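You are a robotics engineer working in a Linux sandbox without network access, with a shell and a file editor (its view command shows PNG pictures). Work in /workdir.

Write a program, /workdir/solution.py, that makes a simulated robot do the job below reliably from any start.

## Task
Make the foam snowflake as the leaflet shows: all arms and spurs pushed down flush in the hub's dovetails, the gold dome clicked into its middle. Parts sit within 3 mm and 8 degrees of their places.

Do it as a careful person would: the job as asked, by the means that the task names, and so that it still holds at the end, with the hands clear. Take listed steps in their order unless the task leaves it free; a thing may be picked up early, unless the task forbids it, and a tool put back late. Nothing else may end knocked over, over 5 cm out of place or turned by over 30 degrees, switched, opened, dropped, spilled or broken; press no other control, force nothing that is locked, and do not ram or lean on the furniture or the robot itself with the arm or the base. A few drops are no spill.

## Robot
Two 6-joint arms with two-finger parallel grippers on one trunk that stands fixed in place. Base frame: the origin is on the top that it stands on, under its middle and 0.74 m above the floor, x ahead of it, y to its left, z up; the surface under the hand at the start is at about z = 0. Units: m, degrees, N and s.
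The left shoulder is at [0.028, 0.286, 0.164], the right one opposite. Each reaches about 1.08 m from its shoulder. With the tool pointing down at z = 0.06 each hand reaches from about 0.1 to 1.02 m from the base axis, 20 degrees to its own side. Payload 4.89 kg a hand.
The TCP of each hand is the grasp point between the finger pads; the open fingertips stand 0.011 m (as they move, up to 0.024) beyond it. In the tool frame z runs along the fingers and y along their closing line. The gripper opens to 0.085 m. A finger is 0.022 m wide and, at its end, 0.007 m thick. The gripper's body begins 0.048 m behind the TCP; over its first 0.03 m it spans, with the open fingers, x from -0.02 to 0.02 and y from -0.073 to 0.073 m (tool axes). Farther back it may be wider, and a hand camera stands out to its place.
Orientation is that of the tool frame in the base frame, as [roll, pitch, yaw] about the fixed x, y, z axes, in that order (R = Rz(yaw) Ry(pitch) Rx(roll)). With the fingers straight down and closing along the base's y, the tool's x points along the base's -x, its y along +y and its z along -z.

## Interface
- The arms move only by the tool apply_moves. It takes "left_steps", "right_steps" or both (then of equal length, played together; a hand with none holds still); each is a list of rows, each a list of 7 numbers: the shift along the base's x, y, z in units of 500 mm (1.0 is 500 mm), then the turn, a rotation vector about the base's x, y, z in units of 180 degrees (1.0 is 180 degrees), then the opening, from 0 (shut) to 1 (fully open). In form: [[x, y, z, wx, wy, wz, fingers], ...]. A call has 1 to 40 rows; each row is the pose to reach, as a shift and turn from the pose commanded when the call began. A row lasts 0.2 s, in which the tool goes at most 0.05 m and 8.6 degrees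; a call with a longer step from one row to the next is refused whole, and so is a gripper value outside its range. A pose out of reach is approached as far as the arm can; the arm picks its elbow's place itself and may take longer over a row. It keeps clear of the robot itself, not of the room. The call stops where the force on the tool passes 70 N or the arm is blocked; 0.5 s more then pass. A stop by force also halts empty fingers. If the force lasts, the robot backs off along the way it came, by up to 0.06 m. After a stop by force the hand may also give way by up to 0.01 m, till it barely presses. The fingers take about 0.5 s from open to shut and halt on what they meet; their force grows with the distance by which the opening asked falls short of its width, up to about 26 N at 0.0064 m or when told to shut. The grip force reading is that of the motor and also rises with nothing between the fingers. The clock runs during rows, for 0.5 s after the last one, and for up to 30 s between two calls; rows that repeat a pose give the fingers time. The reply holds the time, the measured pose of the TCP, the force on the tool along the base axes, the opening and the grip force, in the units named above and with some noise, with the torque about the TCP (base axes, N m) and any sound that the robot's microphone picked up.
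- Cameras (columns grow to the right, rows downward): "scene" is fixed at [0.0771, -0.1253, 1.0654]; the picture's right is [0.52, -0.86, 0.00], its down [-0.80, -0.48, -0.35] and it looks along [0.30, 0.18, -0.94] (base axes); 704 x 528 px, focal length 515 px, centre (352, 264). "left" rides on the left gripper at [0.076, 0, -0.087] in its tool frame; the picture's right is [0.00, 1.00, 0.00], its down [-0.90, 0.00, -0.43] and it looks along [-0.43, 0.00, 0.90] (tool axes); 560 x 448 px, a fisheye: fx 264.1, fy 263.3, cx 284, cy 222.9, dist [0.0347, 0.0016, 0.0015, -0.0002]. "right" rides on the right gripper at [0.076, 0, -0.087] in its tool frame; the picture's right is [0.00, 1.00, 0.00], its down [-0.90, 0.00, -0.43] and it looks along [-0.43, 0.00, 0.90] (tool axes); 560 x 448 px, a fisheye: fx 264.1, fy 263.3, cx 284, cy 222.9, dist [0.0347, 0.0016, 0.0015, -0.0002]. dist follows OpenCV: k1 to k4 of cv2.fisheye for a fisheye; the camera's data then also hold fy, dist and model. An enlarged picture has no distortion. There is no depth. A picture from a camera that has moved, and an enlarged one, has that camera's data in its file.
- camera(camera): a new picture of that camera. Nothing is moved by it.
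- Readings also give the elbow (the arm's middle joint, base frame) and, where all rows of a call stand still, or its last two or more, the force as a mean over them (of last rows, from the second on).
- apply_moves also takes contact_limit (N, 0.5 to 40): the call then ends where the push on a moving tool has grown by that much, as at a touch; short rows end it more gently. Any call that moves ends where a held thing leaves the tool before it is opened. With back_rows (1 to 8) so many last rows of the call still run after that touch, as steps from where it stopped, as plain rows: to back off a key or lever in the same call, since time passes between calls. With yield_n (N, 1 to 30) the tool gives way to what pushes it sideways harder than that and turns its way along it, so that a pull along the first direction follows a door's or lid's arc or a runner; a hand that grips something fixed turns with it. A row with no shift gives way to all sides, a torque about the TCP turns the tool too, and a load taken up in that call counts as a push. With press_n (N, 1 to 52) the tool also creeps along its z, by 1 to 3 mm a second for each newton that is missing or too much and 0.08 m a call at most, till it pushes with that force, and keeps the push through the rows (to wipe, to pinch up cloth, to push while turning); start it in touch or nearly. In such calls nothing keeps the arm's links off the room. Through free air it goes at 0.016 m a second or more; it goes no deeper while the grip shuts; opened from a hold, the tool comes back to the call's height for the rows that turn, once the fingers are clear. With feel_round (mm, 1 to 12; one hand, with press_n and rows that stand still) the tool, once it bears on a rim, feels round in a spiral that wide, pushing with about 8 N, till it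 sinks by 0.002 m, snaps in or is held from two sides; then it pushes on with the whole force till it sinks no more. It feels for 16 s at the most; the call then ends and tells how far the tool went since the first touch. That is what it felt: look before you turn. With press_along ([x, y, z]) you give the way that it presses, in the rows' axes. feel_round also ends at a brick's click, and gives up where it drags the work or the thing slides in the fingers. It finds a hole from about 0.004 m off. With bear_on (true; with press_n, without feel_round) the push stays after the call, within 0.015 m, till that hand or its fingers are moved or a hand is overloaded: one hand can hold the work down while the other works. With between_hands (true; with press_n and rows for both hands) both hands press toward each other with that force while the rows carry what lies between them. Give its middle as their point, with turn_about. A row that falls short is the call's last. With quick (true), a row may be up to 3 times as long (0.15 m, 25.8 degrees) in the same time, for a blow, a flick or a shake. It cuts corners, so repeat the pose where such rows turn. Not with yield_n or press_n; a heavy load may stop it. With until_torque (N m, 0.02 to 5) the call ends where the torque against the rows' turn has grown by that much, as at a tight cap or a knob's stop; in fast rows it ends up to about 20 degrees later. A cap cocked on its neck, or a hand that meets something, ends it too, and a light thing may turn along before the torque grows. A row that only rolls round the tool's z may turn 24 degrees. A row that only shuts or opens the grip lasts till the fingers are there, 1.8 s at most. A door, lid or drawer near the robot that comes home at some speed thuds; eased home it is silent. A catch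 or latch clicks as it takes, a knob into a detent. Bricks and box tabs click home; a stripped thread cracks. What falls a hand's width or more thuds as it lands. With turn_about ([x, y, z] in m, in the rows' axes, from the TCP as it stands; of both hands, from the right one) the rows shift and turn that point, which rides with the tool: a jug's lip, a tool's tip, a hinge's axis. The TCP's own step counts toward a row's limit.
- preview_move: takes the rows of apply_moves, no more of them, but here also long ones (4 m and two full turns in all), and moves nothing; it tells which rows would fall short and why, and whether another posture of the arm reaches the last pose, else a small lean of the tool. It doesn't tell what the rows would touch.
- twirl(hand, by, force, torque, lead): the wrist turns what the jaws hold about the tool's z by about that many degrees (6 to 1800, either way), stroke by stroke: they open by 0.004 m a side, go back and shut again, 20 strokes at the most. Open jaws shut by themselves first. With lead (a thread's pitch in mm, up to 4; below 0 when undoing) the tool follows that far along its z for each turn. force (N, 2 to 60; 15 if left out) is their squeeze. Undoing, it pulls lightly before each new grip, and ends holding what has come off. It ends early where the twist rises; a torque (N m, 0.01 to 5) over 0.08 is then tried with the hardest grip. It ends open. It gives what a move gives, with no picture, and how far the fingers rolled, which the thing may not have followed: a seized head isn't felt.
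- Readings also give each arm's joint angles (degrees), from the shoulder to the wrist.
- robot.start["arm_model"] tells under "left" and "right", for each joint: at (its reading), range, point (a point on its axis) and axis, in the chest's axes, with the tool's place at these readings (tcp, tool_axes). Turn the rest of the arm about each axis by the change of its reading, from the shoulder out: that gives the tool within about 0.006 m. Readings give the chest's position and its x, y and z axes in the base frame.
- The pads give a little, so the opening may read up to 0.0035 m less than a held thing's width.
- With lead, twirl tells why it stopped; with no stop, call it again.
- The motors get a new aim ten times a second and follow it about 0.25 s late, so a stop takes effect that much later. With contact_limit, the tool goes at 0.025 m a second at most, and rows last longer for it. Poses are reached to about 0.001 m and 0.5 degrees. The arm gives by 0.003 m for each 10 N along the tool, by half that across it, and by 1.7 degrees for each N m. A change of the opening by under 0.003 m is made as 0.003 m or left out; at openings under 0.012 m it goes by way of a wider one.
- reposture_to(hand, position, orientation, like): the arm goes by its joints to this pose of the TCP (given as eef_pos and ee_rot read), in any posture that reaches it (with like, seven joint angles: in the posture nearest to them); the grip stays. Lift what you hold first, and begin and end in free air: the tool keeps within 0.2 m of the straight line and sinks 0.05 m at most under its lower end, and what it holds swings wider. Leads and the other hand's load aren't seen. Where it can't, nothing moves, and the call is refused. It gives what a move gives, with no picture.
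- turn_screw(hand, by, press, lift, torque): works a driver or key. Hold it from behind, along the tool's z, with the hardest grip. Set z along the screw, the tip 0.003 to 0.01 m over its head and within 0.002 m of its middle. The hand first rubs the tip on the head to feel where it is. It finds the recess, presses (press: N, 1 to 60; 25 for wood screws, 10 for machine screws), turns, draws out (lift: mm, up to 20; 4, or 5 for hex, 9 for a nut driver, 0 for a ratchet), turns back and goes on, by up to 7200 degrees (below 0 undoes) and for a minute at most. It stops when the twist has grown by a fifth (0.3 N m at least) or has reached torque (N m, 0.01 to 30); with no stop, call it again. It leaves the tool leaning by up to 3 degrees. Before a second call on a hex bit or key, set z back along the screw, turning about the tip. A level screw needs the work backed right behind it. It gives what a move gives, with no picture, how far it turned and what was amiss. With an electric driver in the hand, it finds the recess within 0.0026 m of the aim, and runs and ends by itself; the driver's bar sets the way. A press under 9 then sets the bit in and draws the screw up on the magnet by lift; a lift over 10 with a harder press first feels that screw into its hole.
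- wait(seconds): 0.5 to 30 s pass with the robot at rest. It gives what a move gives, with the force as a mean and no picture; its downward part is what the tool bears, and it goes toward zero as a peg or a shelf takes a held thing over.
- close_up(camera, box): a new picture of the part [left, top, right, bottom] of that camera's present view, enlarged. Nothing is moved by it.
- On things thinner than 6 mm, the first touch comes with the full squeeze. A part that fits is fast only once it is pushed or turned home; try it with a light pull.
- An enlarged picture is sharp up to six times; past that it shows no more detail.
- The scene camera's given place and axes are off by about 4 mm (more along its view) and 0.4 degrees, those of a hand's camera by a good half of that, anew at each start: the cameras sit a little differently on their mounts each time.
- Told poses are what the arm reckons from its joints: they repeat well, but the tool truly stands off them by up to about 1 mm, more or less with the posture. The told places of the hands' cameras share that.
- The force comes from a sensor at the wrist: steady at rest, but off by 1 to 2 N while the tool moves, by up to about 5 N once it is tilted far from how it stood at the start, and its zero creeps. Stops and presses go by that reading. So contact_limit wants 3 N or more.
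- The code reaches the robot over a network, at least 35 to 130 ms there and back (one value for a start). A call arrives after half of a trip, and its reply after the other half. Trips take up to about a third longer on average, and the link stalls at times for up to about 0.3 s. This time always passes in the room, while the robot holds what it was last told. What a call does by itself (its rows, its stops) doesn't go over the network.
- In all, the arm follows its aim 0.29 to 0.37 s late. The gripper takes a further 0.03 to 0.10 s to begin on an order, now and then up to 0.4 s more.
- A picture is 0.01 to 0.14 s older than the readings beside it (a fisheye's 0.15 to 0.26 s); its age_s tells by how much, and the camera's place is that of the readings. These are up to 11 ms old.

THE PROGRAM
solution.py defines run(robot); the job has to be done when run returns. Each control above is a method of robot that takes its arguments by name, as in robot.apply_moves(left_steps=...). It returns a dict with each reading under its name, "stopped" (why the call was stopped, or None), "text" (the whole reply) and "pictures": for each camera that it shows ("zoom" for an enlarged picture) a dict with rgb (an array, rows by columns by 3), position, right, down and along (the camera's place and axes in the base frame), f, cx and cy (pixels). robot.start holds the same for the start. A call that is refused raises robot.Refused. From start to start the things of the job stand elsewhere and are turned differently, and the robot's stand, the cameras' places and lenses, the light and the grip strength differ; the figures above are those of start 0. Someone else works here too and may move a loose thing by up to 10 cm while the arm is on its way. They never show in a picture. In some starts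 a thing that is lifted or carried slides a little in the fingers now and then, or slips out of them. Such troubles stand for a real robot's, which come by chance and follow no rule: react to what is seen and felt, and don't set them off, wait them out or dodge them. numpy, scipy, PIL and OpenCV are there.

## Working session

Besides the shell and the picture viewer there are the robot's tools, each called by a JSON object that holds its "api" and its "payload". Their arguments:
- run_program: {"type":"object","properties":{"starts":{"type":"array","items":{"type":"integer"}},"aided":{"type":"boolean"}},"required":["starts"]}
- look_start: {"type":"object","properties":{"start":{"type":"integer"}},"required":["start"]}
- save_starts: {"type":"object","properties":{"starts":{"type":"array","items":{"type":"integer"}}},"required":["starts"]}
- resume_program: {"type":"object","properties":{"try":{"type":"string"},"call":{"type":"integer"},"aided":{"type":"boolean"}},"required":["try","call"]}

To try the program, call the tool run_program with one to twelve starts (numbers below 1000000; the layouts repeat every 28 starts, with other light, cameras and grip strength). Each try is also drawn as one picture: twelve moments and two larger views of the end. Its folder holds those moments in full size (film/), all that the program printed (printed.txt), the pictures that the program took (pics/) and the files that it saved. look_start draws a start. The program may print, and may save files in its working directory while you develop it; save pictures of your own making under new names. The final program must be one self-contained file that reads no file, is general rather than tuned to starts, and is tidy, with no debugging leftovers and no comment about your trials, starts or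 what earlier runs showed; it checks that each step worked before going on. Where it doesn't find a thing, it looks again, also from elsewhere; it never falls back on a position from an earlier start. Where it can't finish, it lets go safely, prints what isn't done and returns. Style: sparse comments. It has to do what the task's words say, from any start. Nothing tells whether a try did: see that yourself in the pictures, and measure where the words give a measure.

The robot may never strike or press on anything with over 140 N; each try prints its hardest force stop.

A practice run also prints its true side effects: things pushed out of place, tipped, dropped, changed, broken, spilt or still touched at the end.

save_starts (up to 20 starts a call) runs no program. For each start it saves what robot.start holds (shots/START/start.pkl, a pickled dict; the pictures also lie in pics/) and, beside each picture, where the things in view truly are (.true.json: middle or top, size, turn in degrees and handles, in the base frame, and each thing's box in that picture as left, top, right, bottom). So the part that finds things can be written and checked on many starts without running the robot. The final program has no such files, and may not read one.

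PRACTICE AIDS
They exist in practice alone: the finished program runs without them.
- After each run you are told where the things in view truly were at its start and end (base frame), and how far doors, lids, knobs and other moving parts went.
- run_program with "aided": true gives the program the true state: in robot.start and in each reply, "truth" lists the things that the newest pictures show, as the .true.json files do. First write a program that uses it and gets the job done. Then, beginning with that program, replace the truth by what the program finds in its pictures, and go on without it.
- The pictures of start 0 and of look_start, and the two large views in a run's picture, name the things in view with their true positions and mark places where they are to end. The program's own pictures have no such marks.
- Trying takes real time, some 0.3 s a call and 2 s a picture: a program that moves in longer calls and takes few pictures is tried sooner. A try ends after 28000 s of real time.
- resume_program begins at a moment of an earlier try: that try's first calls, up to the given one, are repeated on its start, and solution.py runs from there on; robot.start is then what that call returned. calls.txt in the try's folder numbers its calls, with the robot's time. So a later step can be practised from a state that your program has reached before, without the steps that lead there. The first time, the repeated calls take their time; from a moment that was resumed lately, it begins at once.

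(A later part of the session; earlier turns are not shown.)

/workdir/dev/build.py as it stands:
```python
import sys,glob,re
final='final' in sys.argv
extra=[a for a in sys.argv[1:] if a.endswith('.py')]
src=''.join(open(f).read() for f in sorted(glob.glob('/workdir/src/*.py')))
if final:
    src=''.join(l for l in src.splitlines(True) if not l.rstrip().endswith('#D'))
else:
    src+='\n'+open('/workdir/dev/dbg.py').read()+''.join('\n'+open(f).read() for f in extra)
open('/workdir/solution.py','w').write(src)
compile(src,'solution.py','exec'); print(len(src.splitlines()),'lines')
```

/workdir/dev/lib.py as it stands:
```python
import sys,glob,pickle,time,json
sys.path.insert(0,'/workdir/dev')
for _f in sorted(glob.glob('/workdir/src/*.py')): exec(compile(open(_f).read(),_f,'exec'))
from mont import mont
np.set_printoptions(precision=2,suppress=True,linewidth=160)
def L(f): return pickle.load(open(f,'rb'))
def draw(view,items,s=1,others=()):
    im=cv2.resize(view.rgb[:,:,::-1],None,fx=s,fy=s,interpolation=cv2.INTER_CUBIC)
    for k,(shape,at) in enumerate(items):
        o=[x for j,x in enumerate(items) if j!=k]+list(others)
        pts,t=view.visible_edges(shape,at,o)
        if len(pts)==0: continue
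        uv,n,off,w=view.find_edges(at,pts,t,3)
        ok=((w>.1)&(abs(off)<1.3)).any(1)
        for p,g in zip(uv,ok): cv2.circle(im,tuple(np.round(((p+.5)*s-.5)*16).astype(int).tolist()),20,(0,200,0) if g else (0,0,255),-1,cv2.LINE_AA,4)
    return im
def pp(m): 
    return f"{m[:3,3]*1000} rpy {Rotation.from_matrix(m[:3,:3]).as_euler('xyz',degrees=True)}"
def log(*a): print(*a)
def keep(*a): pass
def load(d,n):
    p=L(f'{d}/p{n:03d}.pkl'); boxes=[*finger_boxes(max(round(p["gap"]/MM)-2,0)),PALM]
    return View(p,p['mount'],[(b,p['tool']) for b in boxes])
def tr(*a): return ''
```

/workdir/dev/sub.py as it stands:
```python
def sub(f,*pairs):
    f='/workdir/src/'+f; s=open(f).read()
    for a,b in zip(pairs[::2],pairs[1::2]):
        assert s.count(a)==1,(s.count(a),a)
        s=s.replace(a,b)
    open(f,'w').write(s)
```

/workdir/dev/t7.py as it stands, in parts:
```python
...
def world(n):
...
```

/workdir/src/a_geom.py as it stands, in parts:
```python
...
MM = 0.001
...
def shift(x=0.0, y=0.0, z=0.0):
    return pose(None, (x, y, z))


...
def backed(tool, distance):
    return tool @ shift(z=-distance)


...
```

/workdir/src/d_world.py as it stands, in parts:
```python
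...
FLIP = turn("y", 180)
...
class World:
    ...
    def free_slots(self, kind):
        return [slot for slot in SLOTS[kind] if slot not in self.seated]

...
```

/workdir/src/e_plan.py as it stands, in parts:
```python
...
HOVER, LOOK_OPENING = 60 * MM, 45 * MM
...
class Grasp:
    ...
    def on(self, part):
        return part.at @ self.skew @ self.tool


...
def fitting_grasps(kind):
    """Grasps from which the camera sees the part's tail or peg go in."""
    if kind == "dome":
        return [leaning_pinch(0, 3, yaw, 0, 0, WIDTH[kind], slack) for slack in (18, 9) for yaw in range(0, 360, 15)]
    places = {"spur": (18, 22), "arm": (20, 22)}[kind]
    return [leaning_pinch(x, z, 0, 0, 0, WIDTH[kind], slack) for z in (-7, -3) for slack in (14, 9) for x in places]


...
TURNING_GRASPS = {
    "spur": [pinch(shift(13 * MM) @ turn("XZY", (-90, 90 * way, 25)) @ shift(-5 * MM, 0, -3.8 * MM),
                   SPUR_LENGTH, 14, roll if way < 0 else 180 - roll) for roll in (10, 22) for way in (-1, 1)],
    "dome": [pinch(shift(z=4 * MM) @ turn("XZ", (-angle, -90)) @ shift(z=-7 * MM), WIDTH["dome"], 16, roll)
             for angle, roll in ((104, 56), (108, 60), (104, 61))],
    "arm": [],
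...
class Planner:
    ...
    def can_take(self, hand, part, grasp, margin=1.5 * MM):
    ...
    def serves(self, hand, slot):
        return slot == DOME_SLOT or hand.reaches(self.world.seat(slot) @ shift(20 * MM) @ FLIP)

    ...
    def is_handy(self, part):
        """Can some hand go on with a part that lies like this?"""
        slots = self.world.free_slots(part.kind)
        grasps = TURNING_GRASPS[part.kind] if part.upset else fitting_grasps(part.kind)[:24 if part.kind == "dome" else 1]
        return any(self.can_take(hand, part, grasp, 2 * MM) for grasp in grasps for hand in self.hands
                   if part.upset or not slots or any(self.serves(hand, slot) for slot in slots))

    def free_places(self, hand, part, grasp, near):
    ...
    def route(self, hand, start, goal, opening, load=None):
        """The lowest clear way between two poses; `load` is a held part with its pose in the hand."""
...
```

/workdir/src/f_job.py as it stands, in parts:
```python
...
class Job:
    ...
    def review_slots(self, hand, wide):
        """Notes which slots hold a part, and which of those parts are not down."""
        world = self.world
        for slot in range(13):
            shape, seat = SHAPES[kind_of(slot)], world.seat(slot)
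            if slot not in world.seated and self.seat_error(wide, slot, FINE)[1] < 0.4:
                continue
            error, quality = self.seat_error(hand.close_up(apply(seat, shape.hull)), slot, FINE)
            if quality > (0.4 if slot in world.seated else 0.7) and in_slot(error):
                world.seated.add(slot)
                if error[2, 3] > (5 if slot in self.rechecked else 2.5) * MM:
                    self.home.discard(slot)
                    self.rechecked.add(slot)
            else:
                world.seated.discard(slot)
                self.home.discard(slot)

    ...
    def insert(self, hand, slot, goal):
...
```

```bash
cd /workdir; python - <<'E'
import sys; sys.path.insert(0,'dev')
from sub import sub
sub('f_job.py','(0.4 if slot in world.seated else 0.7)','(0.4 if slot in world.seated else 0.6)')
E
python dev/build.py
```

```text
1705 lines
```

{"api": "resume_program", "payload": {"try": "037_start356", "call": 484, "aided": true}}

```text
start 356: the program ran to its end; ended at 922 s after 216 calls; force stops 0; side effects: none; picture: runs/039_start356/film.png
truly, at the start (base frame, m): snowflake arm middle [0.125, 0.008, 0.01], turned 42.0 degrees; snowflake spur middle [0.384, 0.119, 0.022], turned -134.0 degrees; snowflake arm middle [0.215, -0.339, 0.022], turned -17.0 degrees; snowflake spur middle [0.149, -0.244, 0.01], turned 55.0 degrees; snowflake arm middle [0.305, 0.366, 0.022], turned 98.0 degrees; snowflake spur middle [0.285, 0.109, 0.022], turned -16.0 degrees; snowflake arm middle [0.206, -0.132, 0.022], turned 52.0 degrees; snowflake spur middle [0.324, -0.221, 0.022], turned -142.0 degrees; snowflake arm middle [0.236, 0.205, 0.022], turned -57.0 degrees; snowflake spur middle [0.228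, 0.039, 0.022], turned -94.0 degrees; snowflake arm middle [0.363, -0.349, 0.022], turned -33.0 degrees; snowflake spur middle [0.422, 0.029, 0.022], turned 116.0 degrees; centre dome middle [0.461, -0.22, 0.029], turned -90.0 degrees; snowflake leaflet middle [0.586, -0.02, 0.145], turned -90.0 degrees; snowflake kit board middle [0.429, -0.02, 0.012], turned -90.0 degrees; snowflake hub middle [0.327, -0.02, 0.022], turned -90.0 degrees
truly, at the end (base frame, m): snowflake arm middle [0.248, -0.066, 0.022], turned -149.0 degrees; snowflake spur middle [0.257, -0.02, 0.022], turned 180.0 degrees; snowflake arm middle [0.407, -0.066, 0.022], turned -30.0 degrees; snowflake spur middle [0.292, 0.04, 0.022], turned 120.0 degrees; snowflake arm middle [0.327, 0.072, 0.022], turned 90.0 degrees; snowflake spur middle [0.396, -0.02, 0.022], turned 0.0 degrees; snowflake arm middle [0.248, 0.026, 0.022], turned 150.0 degrees; snowflake spur middle [0.293, -0.08, 0.022], turned -119.0 degrees; snowflake arm middle [0.327, -0.112, 0.022], turned -90.0 degrees; snowflake spur middle [0.362, -0.08, 0.022], turned -61.0 degrees; snowflake arm middle [0.407, 0.026, 0.022], turned 30.0 degrees; snowflake spur middle [0.361, 0.04, 0.022], turned 60.0 degrees; centre dome middle [0.327, -0.019, 0.038], turned 170.0 degrees
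Looking again: stopped in row 6 (right hand): the held thing left the tool; the commanded pose is now the measured one.
The snowflake is complete.
```

{"api": "resume_program", "payload": {"try": "031_start138", "call": 521, "aided": true}}

```text
start 138: the program ran to its end; ended at 915 s after 141 calls; force stops 0; side effects: none; picture: runs/040_start138/film.png
truly, at the start (base frame, m): snowflake arm middle [0.276, 0.264, 0.022], turned -79.0 degrees; snowflake spur middle [0.33, 0.08, 0.022], turned 4.0 degrees; snowflake arm middle [0.3, -0.349, 0.022], turned -157.0 degrees; snowflake spur middle [0.201, -0.205, 0.017], turned -1.0 degrees; snowflake arm middle [0.367, 0.281, 0.022], turned 85.0 degrees; snowflake spur middle [0.177, 0.082, 0.01], turned -91.0 degrees; snowflake arm middle [0.189, -0.1, 0.017], turned 141.0 degrees; snowflake spur middle [0.395, -0.153, 0.022], turned 62.0 degrees; snowflake arm middle [0.454, 0.289, 0.022], turned 110.0 degrees; snowflake spur middle [0.47, -0.08, 0.022], turned 80.0 degrees; snowflake arm middle [0.447, -0.331, 0.022], turned 96.0 degrees; snowflake spur middle [0.191, -0.273, 0.01], turned 71.0 degrees; centre dome middle [0.53, -0.344, 0.028], turned -178.0 degrees; snowflake leaflet middle [0.636, -0.02, 0.145], turned -90.0 degrees; snowflake kit board middle [0.479, -0.02, 0.012], turned -90.0 degrees; snowflake hub middle [0.377, -0.02, 0.022], turned -90.0 degrees
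truly, at the end (base frame, m): snowflake arm middle [0.458, -0.067, 0.022], turned -30.0 degrees; snowflake spur middle [0.447, -0.021, 0.022], turned -1.0 degrees; snowflake arm middle [0.377, -0.113, 0.022], turned -90.0 degrees; snowflake spur middle [0.343, -0.08, 0.022], turned -120.0 degrees; snowflake arm middle [0.297, -0.067, 0.022], turned -150.0 degrees; snowflake spur middle [0.412, -0.08, 0.022], turned -60.0 degrees; snowflake arm middle [0.298, 0.026, 0.022], turned 150.0 degrees; snowflake spur middle [0.412, 0.039, 0.022], turned 60.0 degrees; snowflake arm middle [0.457, 0.026, 0.022], turned 30.0 degrees; snowflake spur middle [0.343, 0.039, 0.022], turned 120.0 degrees; snowflake arm middle [0.378, 0.072, 0.022], turned 90.0 degrees; snowflake spur middle [0.308, -0.02, 0.022], turned 180.0 degrees; centre dome middle [0.377, -0.02, 0.038], turned 100.0 degrees
The snowflake is complete.
```

```bash
cd /workdir; for d in $(ls -d runs/* | tail -2); do echo $d; grep "dome\|SETBACK\|survey\|note" $d/log.txt | cut -c1-230; done
```

```text
runs/039_start356
 673 identify dome [ 477.79 -261.9    28.  ] 0.93 [ 473.4  -255.37   31.13] rpy [  95.1     0.   -153.14]TRUE [ 478. -262.   28.] yaw 159 tilt 161 seen-true [-3.7   4.85  3.31]
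 673 survey [0, 1, 2, 3, 4, 5, 6, 7, 8, 9, 10, 11] ['dome'] missing []
 748    again dome [ -0.83 -11.79   2.06] rpy [-2.05 -0.92 -0.21] TRUE [ 478. -262.   28.] yaw 159 tilt 161 seen-true [-3.34  6.17 -8.4 ] 0.31
 748 identify dome [ 473.4  -255.37   31.13] 1.00 [ 477.95 -261.75   25.92] rpy [161.16   0.    79.89]TRUE [ 478. -262.   28.] yaw 159 tilt 161 seen-true [-0.69  0.37 -0.19]
 748 PLAN right dome [ 477.95 -261.75   25.92] rpy [161.16   0.    79.89] slot None lean 19 roll 161 w 43 skew 0 [ 485.97 -327.96   34.56] rpy [161.  -0.  30.]
 753    again dome [ 0.32 -0.21 -0.04] rpy [-0.43 -0.34  0.26] TRUE [ 478. -262.   28.] yaw 159 tilt 161 seen-true [-0.81  0.67 -0.2 ] 0.87
 770 PLAN right dome [ 487.27 -330.22   27.  ] rpy [161.  -0.  30.] slot None lean 19 roll 161 w 43 skew 0 [ 485.93 -367.96   34.56] rpy [161.  -0.  30.]
 773    again dome [-0.35 -2.46  0.21] rpy [-0.25  0.04  0.19] TRUE [ 486. -328.   28.] yaw 111 tilt 161 seen-true [-0.47  0.11 -0.1 ] 0.98
 787 PLAN right dome [ 487.24 -370.22   27.  ] rpy [161.  -0.  30.] slot None lean 19 roll 161 w 43 skew 0 [ 448.56 -352.43   34.56] rpy [ 161.    0. -150.]
 792    again dome [0.46 0.4  1.3 ] rpy [-0.24  0.04  0.25] TRUE [ 488. -371.   28.] yaw 111 tilt 161 seen-true [-0.27  0.86 -0.2 ] 0.98
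 813 PLAN right dome [ 447.25 -350.18   27.  ] rpy [ 161.    0. -150.] slot None lean 57 roll 56 w 43 skew 0 [ 447.24 -376.81   30.09] rpy [ 56.   0. 180.]
 820    again dome [ 0.29 -0.15  0.42] rpy [-0.19  0.13 -0.02] TRUE [ 448. -352.   28.] yaw -70 tilt 161 seen-true [-0.69  1.12  0.45] 0.61
 840 PLAN right dome [ 447.24 -377.9    31.06] rpy [ 35.   0. 180.] slot 12 lean 35 roll 0 w 43 skew 0 
 852    again dome [-0.57  3.08 -6.67] rpy [-16.2   -4.86   2.06] TRUE [ 449. -389.   28.] yaw 101 tilt 0 seen-true [-0.65  2.1  -1.54] 0.35
 852 identify dome [ 447.24 -377.9    31.06] 1.00 [ 447.94 -387.9    30.  ] rpy [0. 0. 0.]TRUE [ 449. -389.   28.] yaw 101 tilt 0 seen-true [-1.06  1.1  -0.  ]
 852 PLAN right dome [ 447.94 -387.9    30.  ] rpy [0. 0. 0.] slot 12 lean 0 roll 0 w 43 skew 0 
 858    again dome [-0.45 -0.98  1.28] rpy [-0.04 -0.27  0.01] TRUE [ 449. -389.   28.] yaw 101 tilt 0 seen-true [-1.54  0.13  1.28] 0.83
 866 SETBACK stopped in row 6 (right hand): the held thing left the tool; the commanded pose is now the measured one
 873 identify dome [ 441.36 -251.57   28.  ] 0.93 [ 439.97 -252.64   31.84] rpy [ 34.81   0.   -18.29]TRUE [ 442. -253.   29.] yaw 128 tilt 34 seen-true [-1.67  1.44  1.2 ]
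 873 survey [0, 1, 2, 3, 4, 5, 6, 7, 8, 9, 10, 11] ['dome'] missing []
 873 PLAN right dome [ 439.97 -252.64   31.84] rpy [ 34.81   0.   -18.29] slot 12 lean 35 roll 0 w 43 skew 0 
 880    again dome [ 1.85 -2.19  0.33] rpy [-1.17  0.73 -1.5 ] TRUE [ 442. -253.   29.] yaw 128 tilt 34 seen-true [-0.43 -0.96  0.29] 0.90
 908 note felt 0.5
runs/040_start138
 757 identify dome [ 445.42 -162.62   28.  ] 0.87 [ 443.59 -159.83   28.08] rpy [ 161.39    0.   -158.92]TRUE [ 446. -161.   28.] yaw -169 tilt 161 seen-true [-2.18  0.58  1.97]
 757 survey [0, 1, 2, 3, 4, 5, 6, 7, 8, 9, 10, 11] ['dome'] missing []
 828 PLAN right dome [ 443.59 -159.83   28.08] rpy [ 161.39    0.   -158.92] slot None lean 53 roll 60 w 43 skew 0 [ 389.87 -246.54   30.9 ] rpy [60.  0. 60.]
 837    again dome [-2.36 -2.31  1.15] rpy [-0.1  -0.38 -0.08] TRUE [ 446. -161.   28.] yaw -169 tilt 161 seen-true [ 0.71 -0.25  0.15] 0.74
 859 PLAN right dome [ 387.81 -245.34   31.06] rpy [35.  0. 60.] slot 12 lean 35 roll 0 w 43 skew 0 
 869    again dome [-0.33  3.38 -5.88] rpy [-28.51  -1.51   0.56] TRUE [ 378. -240.   28.] yaw 71 tilt 0 seen-true [ 0.85 -0.75 -0.41] 0.38
 869 identify dome [ 387.81 -245.34   31.06] 0.97 [ 378.63 -240.47   30.  ] rpy [ 0.  0. -0.]TRUE [ 378. -240.   28.] yaw 71 tilt 0 seen-true [ 0.63 -0.47 -0.  ]
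 869 PLAN right dome [ 378.63 -240.47   30.  ] rpy [ 0.  0. -0.] slot 12 lean 0 roll 0 w 43 skew 0 
 875    again dome [-0.41 -0.62  0.27] rpy [-0.01  0.02  0.01] TRUE [ 378. -240.   28.] yaw 71 tilt 0 seen-true [ 0.23 -1.08  0.27] 0.84
 902 note felt 0.1
```

```bash
cd /workdir; grep "preview" runs/039_start356/log.txt runs/040_start138/log.txt | cut -c1-420; cat dev/t7.py | head -40; awk '$1>=813 && $1<=852' runs/039_start356/log.txt | grep " mv " | cut -c1-200
```

```text
from lib import *
# offline planning over all layouts from the true places
def truth(n):
    T={}
    for cam in('scene','left','right'):
        for t in json.load(open(f'shots/{n}/pics/000_{cam}.true.json'))['things']: T[(t['name'],tuple(t['centre']))]=t
    return list(T.values())
def world(n):
    W=World(); T=truth(n)
    for t in T:
        if t['name']=='snowflake hub': W.hub=shift(*t['centre']); W.kit=shift(*t['centre'][:2])
    for t in T:
        k=t['name'].split()[-1]
        if k=='dome': W.loose.append(Part(k,shift(*t['centre'])@shift(z=-.006)))
        if k in('arm','spur'):
            R=turn('z',t['yaw'])
            if t['tilt']>60: R=R@turn('x',90)
            elif t['tilt']>0:
                a=np.radians(t['tilt']); y=np.radians(t['yaw']); 
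                R=turn('y',-t['tilt'])@turn('z',np.degrees(np.arctan2(np.sin(y)*np.cos(a),np.cos(y))))
            at=shift(*t['centre'])@R@shift(*-SHAPES[k].middle)
            at=shift(z=-W.height_over_ground(SHAPES[k],at))@at
            W.loose.append(Part(k,at))
    return W
def routable(P,plan):
    hand,grasp=plan.hand,plan.grasp; pick,place=grasp.on(plan.part),plan.goal@grasp.tool
    try:
        P.route(hand,shift(.35,.2*hand.side,.1)@FLIP,backed(pick,HOVER),max(grasp.opening,LOOK_OPENING)); P.route(hand,lifted(pick),lifted(place),grasp.width,(plan.part,inv(grasp.tool))); return True
    except Setback: print('(noroute)',end=''); return False
if __name__=='__main__':
  for n in map(int,sys.argv[1:]) if sys.argv[1:] else range(28):
    W=world(n); H=[Hand(None,s,{s+"_ee_rot":[180,0,180],s+"_eef_pos":[.4,0,.3]}) for s in('left','right')]; P=Planner(W,H); act=H[1]; out=[]; t0=time.time()
    for i in range(30):
        k=W.next_kind()
        if k is None: break
        p=next(filter(lambda p:routable(P,p),P.plans(k,act)),None)
        if p is None: out.append(f'STUCK {k} '+str([(q.middle.round(3).tolist(),round(tilt(q.at))) for q in W.loose if q.kind==k])); break
        act=p.hand; W.loose.remove(p.part)
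        if p.slot is None:
            W.loose.append(P.landing(p.part,p.grasp,p.goal)); out.append(f'[{act.name[0]} {p.part.kind} {p.part.middle[:2].round(2)} t{tilt(p.part.at):.0f} lean{180-tilt(p.grasp.on(p.part)):.0f} roll{p.grasp.roll} w{p.grasp.width*1000:.0f} sk{gap_between(np.eye(4),p.grasp.skew)[1]:.0f}]')
 813    mv r [ 455.9 -365.9   80. ] err [ 0.13  0.29 -0.48 -0.   -0.03  0.09] F [-0.9  0.4 -0.5] gap 51.5 
 820    mv r [ 415.2 -296.2   72.5] err [ 0.09  0.77 -0.61  0.28  0.1  -0.05] F [-0.1  1.1 -0.5] gap 59.5 
 821    mv r [ 427.9 -318.5   55.9] err [ 0.37  0.35 -0.29 -0.06  0.19  0.17] F [-0.2  1.2  0. ] gap 59.5 
 823    mv r [ 441.4 -340.3   39.4] err [ 0.59 -0.26  0.2  -0.06  0.19  0.17] F [-0.1  1.7  0.3] gap 59.5 
 824    mv r [ 441.4 -340.3   39.2] err [ 0.42 -0.26  0.31 -0.06  0.19  0.17] F [0.  1.4 0.2] gap 43.5 
 826    mv r [ 426.4 -314.9   73.3] err [ 0.26 -0.18  0.16 -0.    0.09  0.  ] F [-0.3  0.7 -0.5] gap 43.5 
 832    mv r [ 447.5 -411.3   81. ] err [-0.2  -0.26 -0.07  0.2   0.    0.  ] F [-0.5  1.1 -0.4] gap 43.5 
 835    mv r [ 448.  -385.5   43.3] err [-0.59 -0.76 -0.71  0.13 -0.1  -0.07] F [-1.1  0.7  1. ] gap 43.5 stopped in row 14 (right hand): the force on the tool changed by as much as was asked; the
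 837    mv r [ 448.  -385.5   43.3] err [0. 0. 0. 0. 0. 0.] F [-0.9  0.3  0.2] gap 51.5 
 838    mv r [ 447.5 -411.5   67. ] err [-0.28  0.42 -0.18  0.07  0.1   0.07] F [-0.8  0.8 -0.8] gap 51.5 
 840    mv r [ 447.4 -411.4   67. ] err [-0.34  0.52 -0.11  0.    0.    0.  ] F [-0.9  1.1 -0.8] gap 51.5 
 845    mv r [ 502.8 -389.4   95.2] err [-0.19  0.07 -0.2   0.02  0.03  0.16] F [-0.7 -0.4 -0.3] gap 61.4 
 852    mv r [ 446.8 -333.3   94.9] err [-0.29 -0.34 -0.03 -0.04  0.08  0.33] F [0.1 0.2 0.4] gap 61.4 
```

```bash
cd /workdir; python - <<'E'
import sys; sys.path.insert(0,'dev')
from sub import sub
sub('e_plan.py','''        slots = self.world.free_slots(part.kind)
        grasps = TURNING_GRASPS[part.kind] if part.upset else fitting_grasps(part.kind)[:24 if part.kind == "dome" else 1]
        return any(self.can_take(hand, part, grasp, 2 * MM) for grasp in grasps for hand in self.hands
                   if part.upset or not slots or any(self.serves(hand, slot) for slot in slots))
''','''        if part.upset:
            return any(self.can_take(hand, part, grasp, 2 * MM) and self.gets_to(hand, grasp.on(part), grasp.opening)
                       for grasp in TURNING_GRASPS[part.kind] for hand in self.hands)
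        slots = self.world.free_slots(part.kind)
        grasps = fitting_grasps(part.kind)[:24 if part.kind == "dome" else 1]
        return any(self.can_take(hand, part, grasp, 2 * MM) for grasp in grasps for hand in self.hands
                   if not slots or any(self.serves(hand, slot) for slot in slots))

    def gets_to(self, hand, tool, opening):
        try:
            return bool(self.route(hand, shift(*self.world.hub[:2, 3], 0.14) @ FLIP, backed(tool, HOVER), opening))
        except Setback:
            return False
''')
E
(timeout 550 python dev/t30.py 0 40 > /tmp/a.txt & timeout 550 python dev/t30.py 40 80 > /tmp/b.txt; wait); cat /tmp/a.txt /tmp/b.txt | awk 'NF>7 || /STUCK|LOOP|noroute/' | grep "161.*161\|STUCK\|LOOP\|noroute"; wc -l /tmp/a.txt /tmp/b.txt
```

```text
(noroute)(noroute)(noroute)15 [ 35.53 189.49  34.56] 1.6s l161/18 l56/56 l0/35
18 [-64.24 130.45  34.56] 3.2s l161/19 l161/18 l56/56 l0/35
(noroute)(noroute)(noroute)37 [39.41 97.   48.56] 1.8s l161/22 l56/56 l0/35
(noroute)46 [ 107.91 -253.66   34.56] 2.7s r161/18 r161/18 r56/56 r0/35
64 [120.79  14.    34.56] 0.6s STUCK
  40 /tmp/a.txt
  40 /tmp/b.txt
  80 total
```

```bash
cd /workdir; (timeout 550 python dev/t7.py > /tmp/a.txt & timeout 550 python dev/t21.py 0 60 > /tmp/b.txt; wait); cut -c1-200 /tmp/a.txt; grep -c . /tmp/b.txt; grep "STUCK\|LOOP" /tmp/b.txt
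```

```text
0 16 2.1s rrrll[l spur [0.19 0.33] t0 lean24 roll0 w16 sk0]lrrll[l arm [0.28 0.37] t0 lean0 roll0 w18 sk0]l[r arm [ 0.26 -0.3 ] t0 lean12 roll0 w18 sk0]rr
1 16 2.3s rllrl[l spur [0.3  0.46] t0 lean12 roll0 w16 sk0]lllrl[l arm [0.26 0.31] t0 lean12 roll0 w18 sk0]l[l arm [0.21 0.43] t24 lean44 roll0 w18 sk0]lr
2 16 4.0s rrllr[l spur [0.19 0.4 ] t90 lean49 roll90 w20 sk30][l spur [0.26 0.39] t90 lean25 roll22 w54 sk0]llrr[r arm [ 0.21 -0.26] t13 lean6 roll0 w18 sk0]r[l arm [0.2  0.17] t10 lean2 roll0 w18 sk0
3 16 1.7s rrrrl[r spur [ 0.18 -0.19] t0 lean12 roll0 w16 sk0]rrrll[l arm [0.19 0.34] t9 lean34 roll0 w39 sk0]l[r arm [ 0.28 -0.36] t0 lean24 roll0 w18 sk0]rr
4 16 1.6s rrrllllrl[l arm [0.26 0.35] t0 lean12 roll0 w18 sk0]l[l arm [0.51 0.35] t0 lean0 roll0 w18 sk0]l[r arm [ 0.2  -0.28] t16 lean27 roll0 w18 sk0]rr
5 16 1.7s lrrrrrrrll[l arm [0.21 0.16] t24 lean28 roll0 w18 sk0]l[r arm [ 0.19 -0.31] t9 lean21 roll0 w39 sk0]rr
6 16 2.2s rrllr[r spur [ 0.2  -0.12] t0 lean24 roll0 w16 sk0]rllrl[l arm [0.25 0.3 ] t0 lean12 roll0 w18 sk0]l[r arm [ 0.2  -0.27] t10 lean10 roll0 w18 sk0]rr
7 16 1.4s rlllrlllrrr[l arm [0.23 0.36] t0 lean24 roll0 w18 sk0]lr
8 16 1.6s rrlll[l arm [0.25 0.09] t0 lean0 roll0 w18 sk0][r spur [ 0.18 -0.22] t0 lean12 roll0 w16 sk0]rlllrr[l arm [0.29 0.46] t0 lean12 roll0 w18 sk0]lr
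9 16 3.2s rlllr[r spur [ 0.2 -0.3] t90 lean25 roll22 w54 sk0]rrrr[l arm [0.17 0.26] t0 lean24 roll0 w18 sk0]l[l arm [0.48 0.32] t0 lean0 roll0 w18 sk0]l[l arm [0.29 0.36] t0 lean12 roll0 w18 sk0]lr
10 16 2.3s rrl[l spur [0.32 0.16] t0 lean0 roll0 w54 sk0]l[r spur [ 0.15 -0.22] t17 lean19 roll0 w54 sk0]r[r spur [ 0.2  -0.31] t0 lean36 roll0 w16 sk0]rlllrr[l arm [0.22 0.36] t0 lean36 roll0 w18 sk0
11 16 3.2s llrll[l spur [0.21 0.12] t0 lean20 roll0 w16 sk0]lllrr[r arm [ 0.25 -0.42] t0 lean12 roll0 w18 sk0]r[l arm [0.22 0.37] t0 lean48 roll0 w18 sk0]lr
12 16 1.8s llrr[r spur [ 0.15 -0.22] t13 lean8 roll0 w16 sk0]r[l spur [0.29 0.36] t0 lean12 roll0 w16 sk0]lrrrr[l arm [0.12 0.17] t0 lean0 roll0 w18 sk0]l[l arm [0.19 0.35] t0 lean48 roll0 w18 sk0]lr
13 16 0.9s rrrlllrrrll[l arm [0.17 0.28] t0 lean12 roll0 w18 sk0]lr
14 16 3.1s rrrrl[r spur [ 0.19 -0.01] t90 lean0 roll90 w20 sk0][r spur [ 0.26 -0.21] t90 lean25 roll158 w54 sk0]rrrrl[l arm [0.2  0.19] t12 lean8 roll0 w18 sk0]l[l arm [0.26 0.38] t0 lean14 roll0 w18 
15 16 1.6s llrr[r spur [ 0.18 -0.26] t0 lean24 roll0 w16 sk0]r[l spur [0.18 0.29] t0 lean36 roll0 w16 sk0]lllrrr[l arm [0.22 0.42] t0 lean48 roll0 w18 sk0]lr
16 16 5.4s rrrr[l spur [0.2  0.08] t90 lean0 roll90 w20 sk0][l spur [0.17 0.3 ] t0 lean36 roll0 w16 sk0]l[l spur [0.4  0.26] t90 lean25 roll22 w54 sk0]lllrr[r arm [ 0.29 -0.33] t0 lean0 roll0 w18 sk0]
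17 16 4.7s rrrrl[l spur [0.2  0.09] t90 lean25 roll22 w54 sk0]lllrl[l arm [0.19 0.29] t10 lean16 roll0 w18 sk0]l[r arm [ 0.24 -0.29] t0 lean12 roll0 w18 sk0]rr
18 16 4.6s rrllr[l spur [0.2  0.03] t90 lean24 roll90 w20 sk0][l spur [0.26 0.17] t90 lean25 roll22 w54 sk0]lrrl[l arm [0.18 0.25] t9 lean17 roll0 w18 sk0]l[l arm [0.25 0.34] t0 lean12 roll0 w18 sk0]l
19 16 1.3s rrrll[l spur [0.19 0.26] t0 lean24 roll0 w16 sk0]llllrr[r arm [ 0.2 -0.3] t16 lean38 roll0 w18 sk0]rr
20 16 2.2s rllll[r spur [ 0.15 -0.24] t0 lean20 roll0 w16 sk0]rrrlll[r arm [ 0.22 -0.34] t0 lean48 roll0 w18 sk0]rr
21 16 2.8s rllr[r spur [ 0.19 -0.24] t90 lean25 roll158 w54 sk0]r[l spur [0.21 0.34] t21 lean37 roll0 w54 sk0]lllrrr[l arm [0.19 0.23] t14 lean28 roll0 w18 sk0]lr
22 16 1.3s rrrllllrrll[r arm [ 0.17 -0.28] t0 lean24 roll0 w18 sk0]rr
23 16 1.6s rrlll[l spur [0.21 0.36] t0 lean24 roll0 w16 sk0]lllrlr[r arm [ 0.26 -0.33] t0 lean12 roll0 w18 sk0]rr
24 16 1.4s rrrrl[l spur [0.17 0.21] t0 lean12 roll0 w16 sk0]lllrlr[r arm [ 0.26 -0.32] t0 lean12 roll0 w18 sk0]rr
25 16 2.5s llrl[l arm [0.2  0.08] t0 lean0 roll0 w18 sk0][l spur [0.15 0.25] t0 lean24 roll0 w16 sk0]l[l spur [0.18 0.41] t0 lean36 roll0 w54 sk0]lllrr[r arm [ 0.2  -0.21] t0 lean12 roll0 w18 sk0]r[l 
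26 16 1.3s rrl[l spur [0.33 0.08] t0 lean0 roll0 w54 sk0]l[r spur [ 0.2 -0.2] t17 lean7 roll0 w16 sk0]r[r spur [ 0.19 -0.27] t0 lean12 roll0 w16 sk0]rrrrlllr
27 16 4.9s llll[l spur [0.18 0.35] t0 lean24 roll0 w16 sk0]l[r spur [ 0.2  -0.27] t90 lean29 roll90 w20 sk0][r spur [ 0.26 -0.25] t90 lean25 roll22 w54 sk0]rrrrlllr
60
```

```bash
cd /workdir; python dev/build.py; cat dev/sum.py; du -sh runs; df -h . | tail -1
```

```text
1714 lines
import sys,re,glob
import numpy as np
def nums(s): return [float(x) for x in re.findall(r'-?\d+\.?\d*(?:e-?\d+)?',s)]
for d in sys.argv[1:]:
    L=open(d+'/log.txt').read().splitlines()
    q={k:[] for k in('load','hub','again','identify')}; ev=[]; fmax=0; seats=[]
    for i,l in enumerate(L):
        w=l.split()
        if len(w)<2: continue
        if w[1] in('load','hub','again') and 'found' not in l: q[w[1]].append(float(w[-1]))
        if w[1]=='PLAN': ev.append(('%s%s%s'%(w[2][0],w[3][0].upper(),re.search(r'slot (\w+)',l).group(1).replace('None','>')+('F' if not ' roll 0 ' in l else ''))))
        if w[1]=="SETBACK": ev.append("!slip" if "slipped" in l else "!natslip" if "left the tool" in l else "\n   !!line %d: %s\n  "%(i+1," ".join(w[2:])[:60]))
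        if w[1]=='preview': ev.append('(pv)')
        if w[1]=='note': ev.append('{%s}'%' '.join(w[2:]))
        if w[1]=='survey' and not l.endswith('missing []'): ev.append('<missing %s>'%l.split('missing')[1])
        if w[1]=='mv':
            F=nums(re.search(r'F \[(.*?)\]',l).group(1)); fmax=max(fmax,np.linalg.norm(F))
            if 'stopped' in l: ev.append('*')
            if 'heard' in l: ev.append('~'+l.split('heard:')[1].strip())
    print(d.split('/')[-1],'t',L[-1].split()[0],'Fmax %.0f'%fmax,' '.join('%s %.2f/%.2f'%(k,min(v),np.median(v)) for k,v in q.items() if v)); print('  ',' '.join(ev))
22G	runs
/dev/vda        252G   24G   58G  29% /
```

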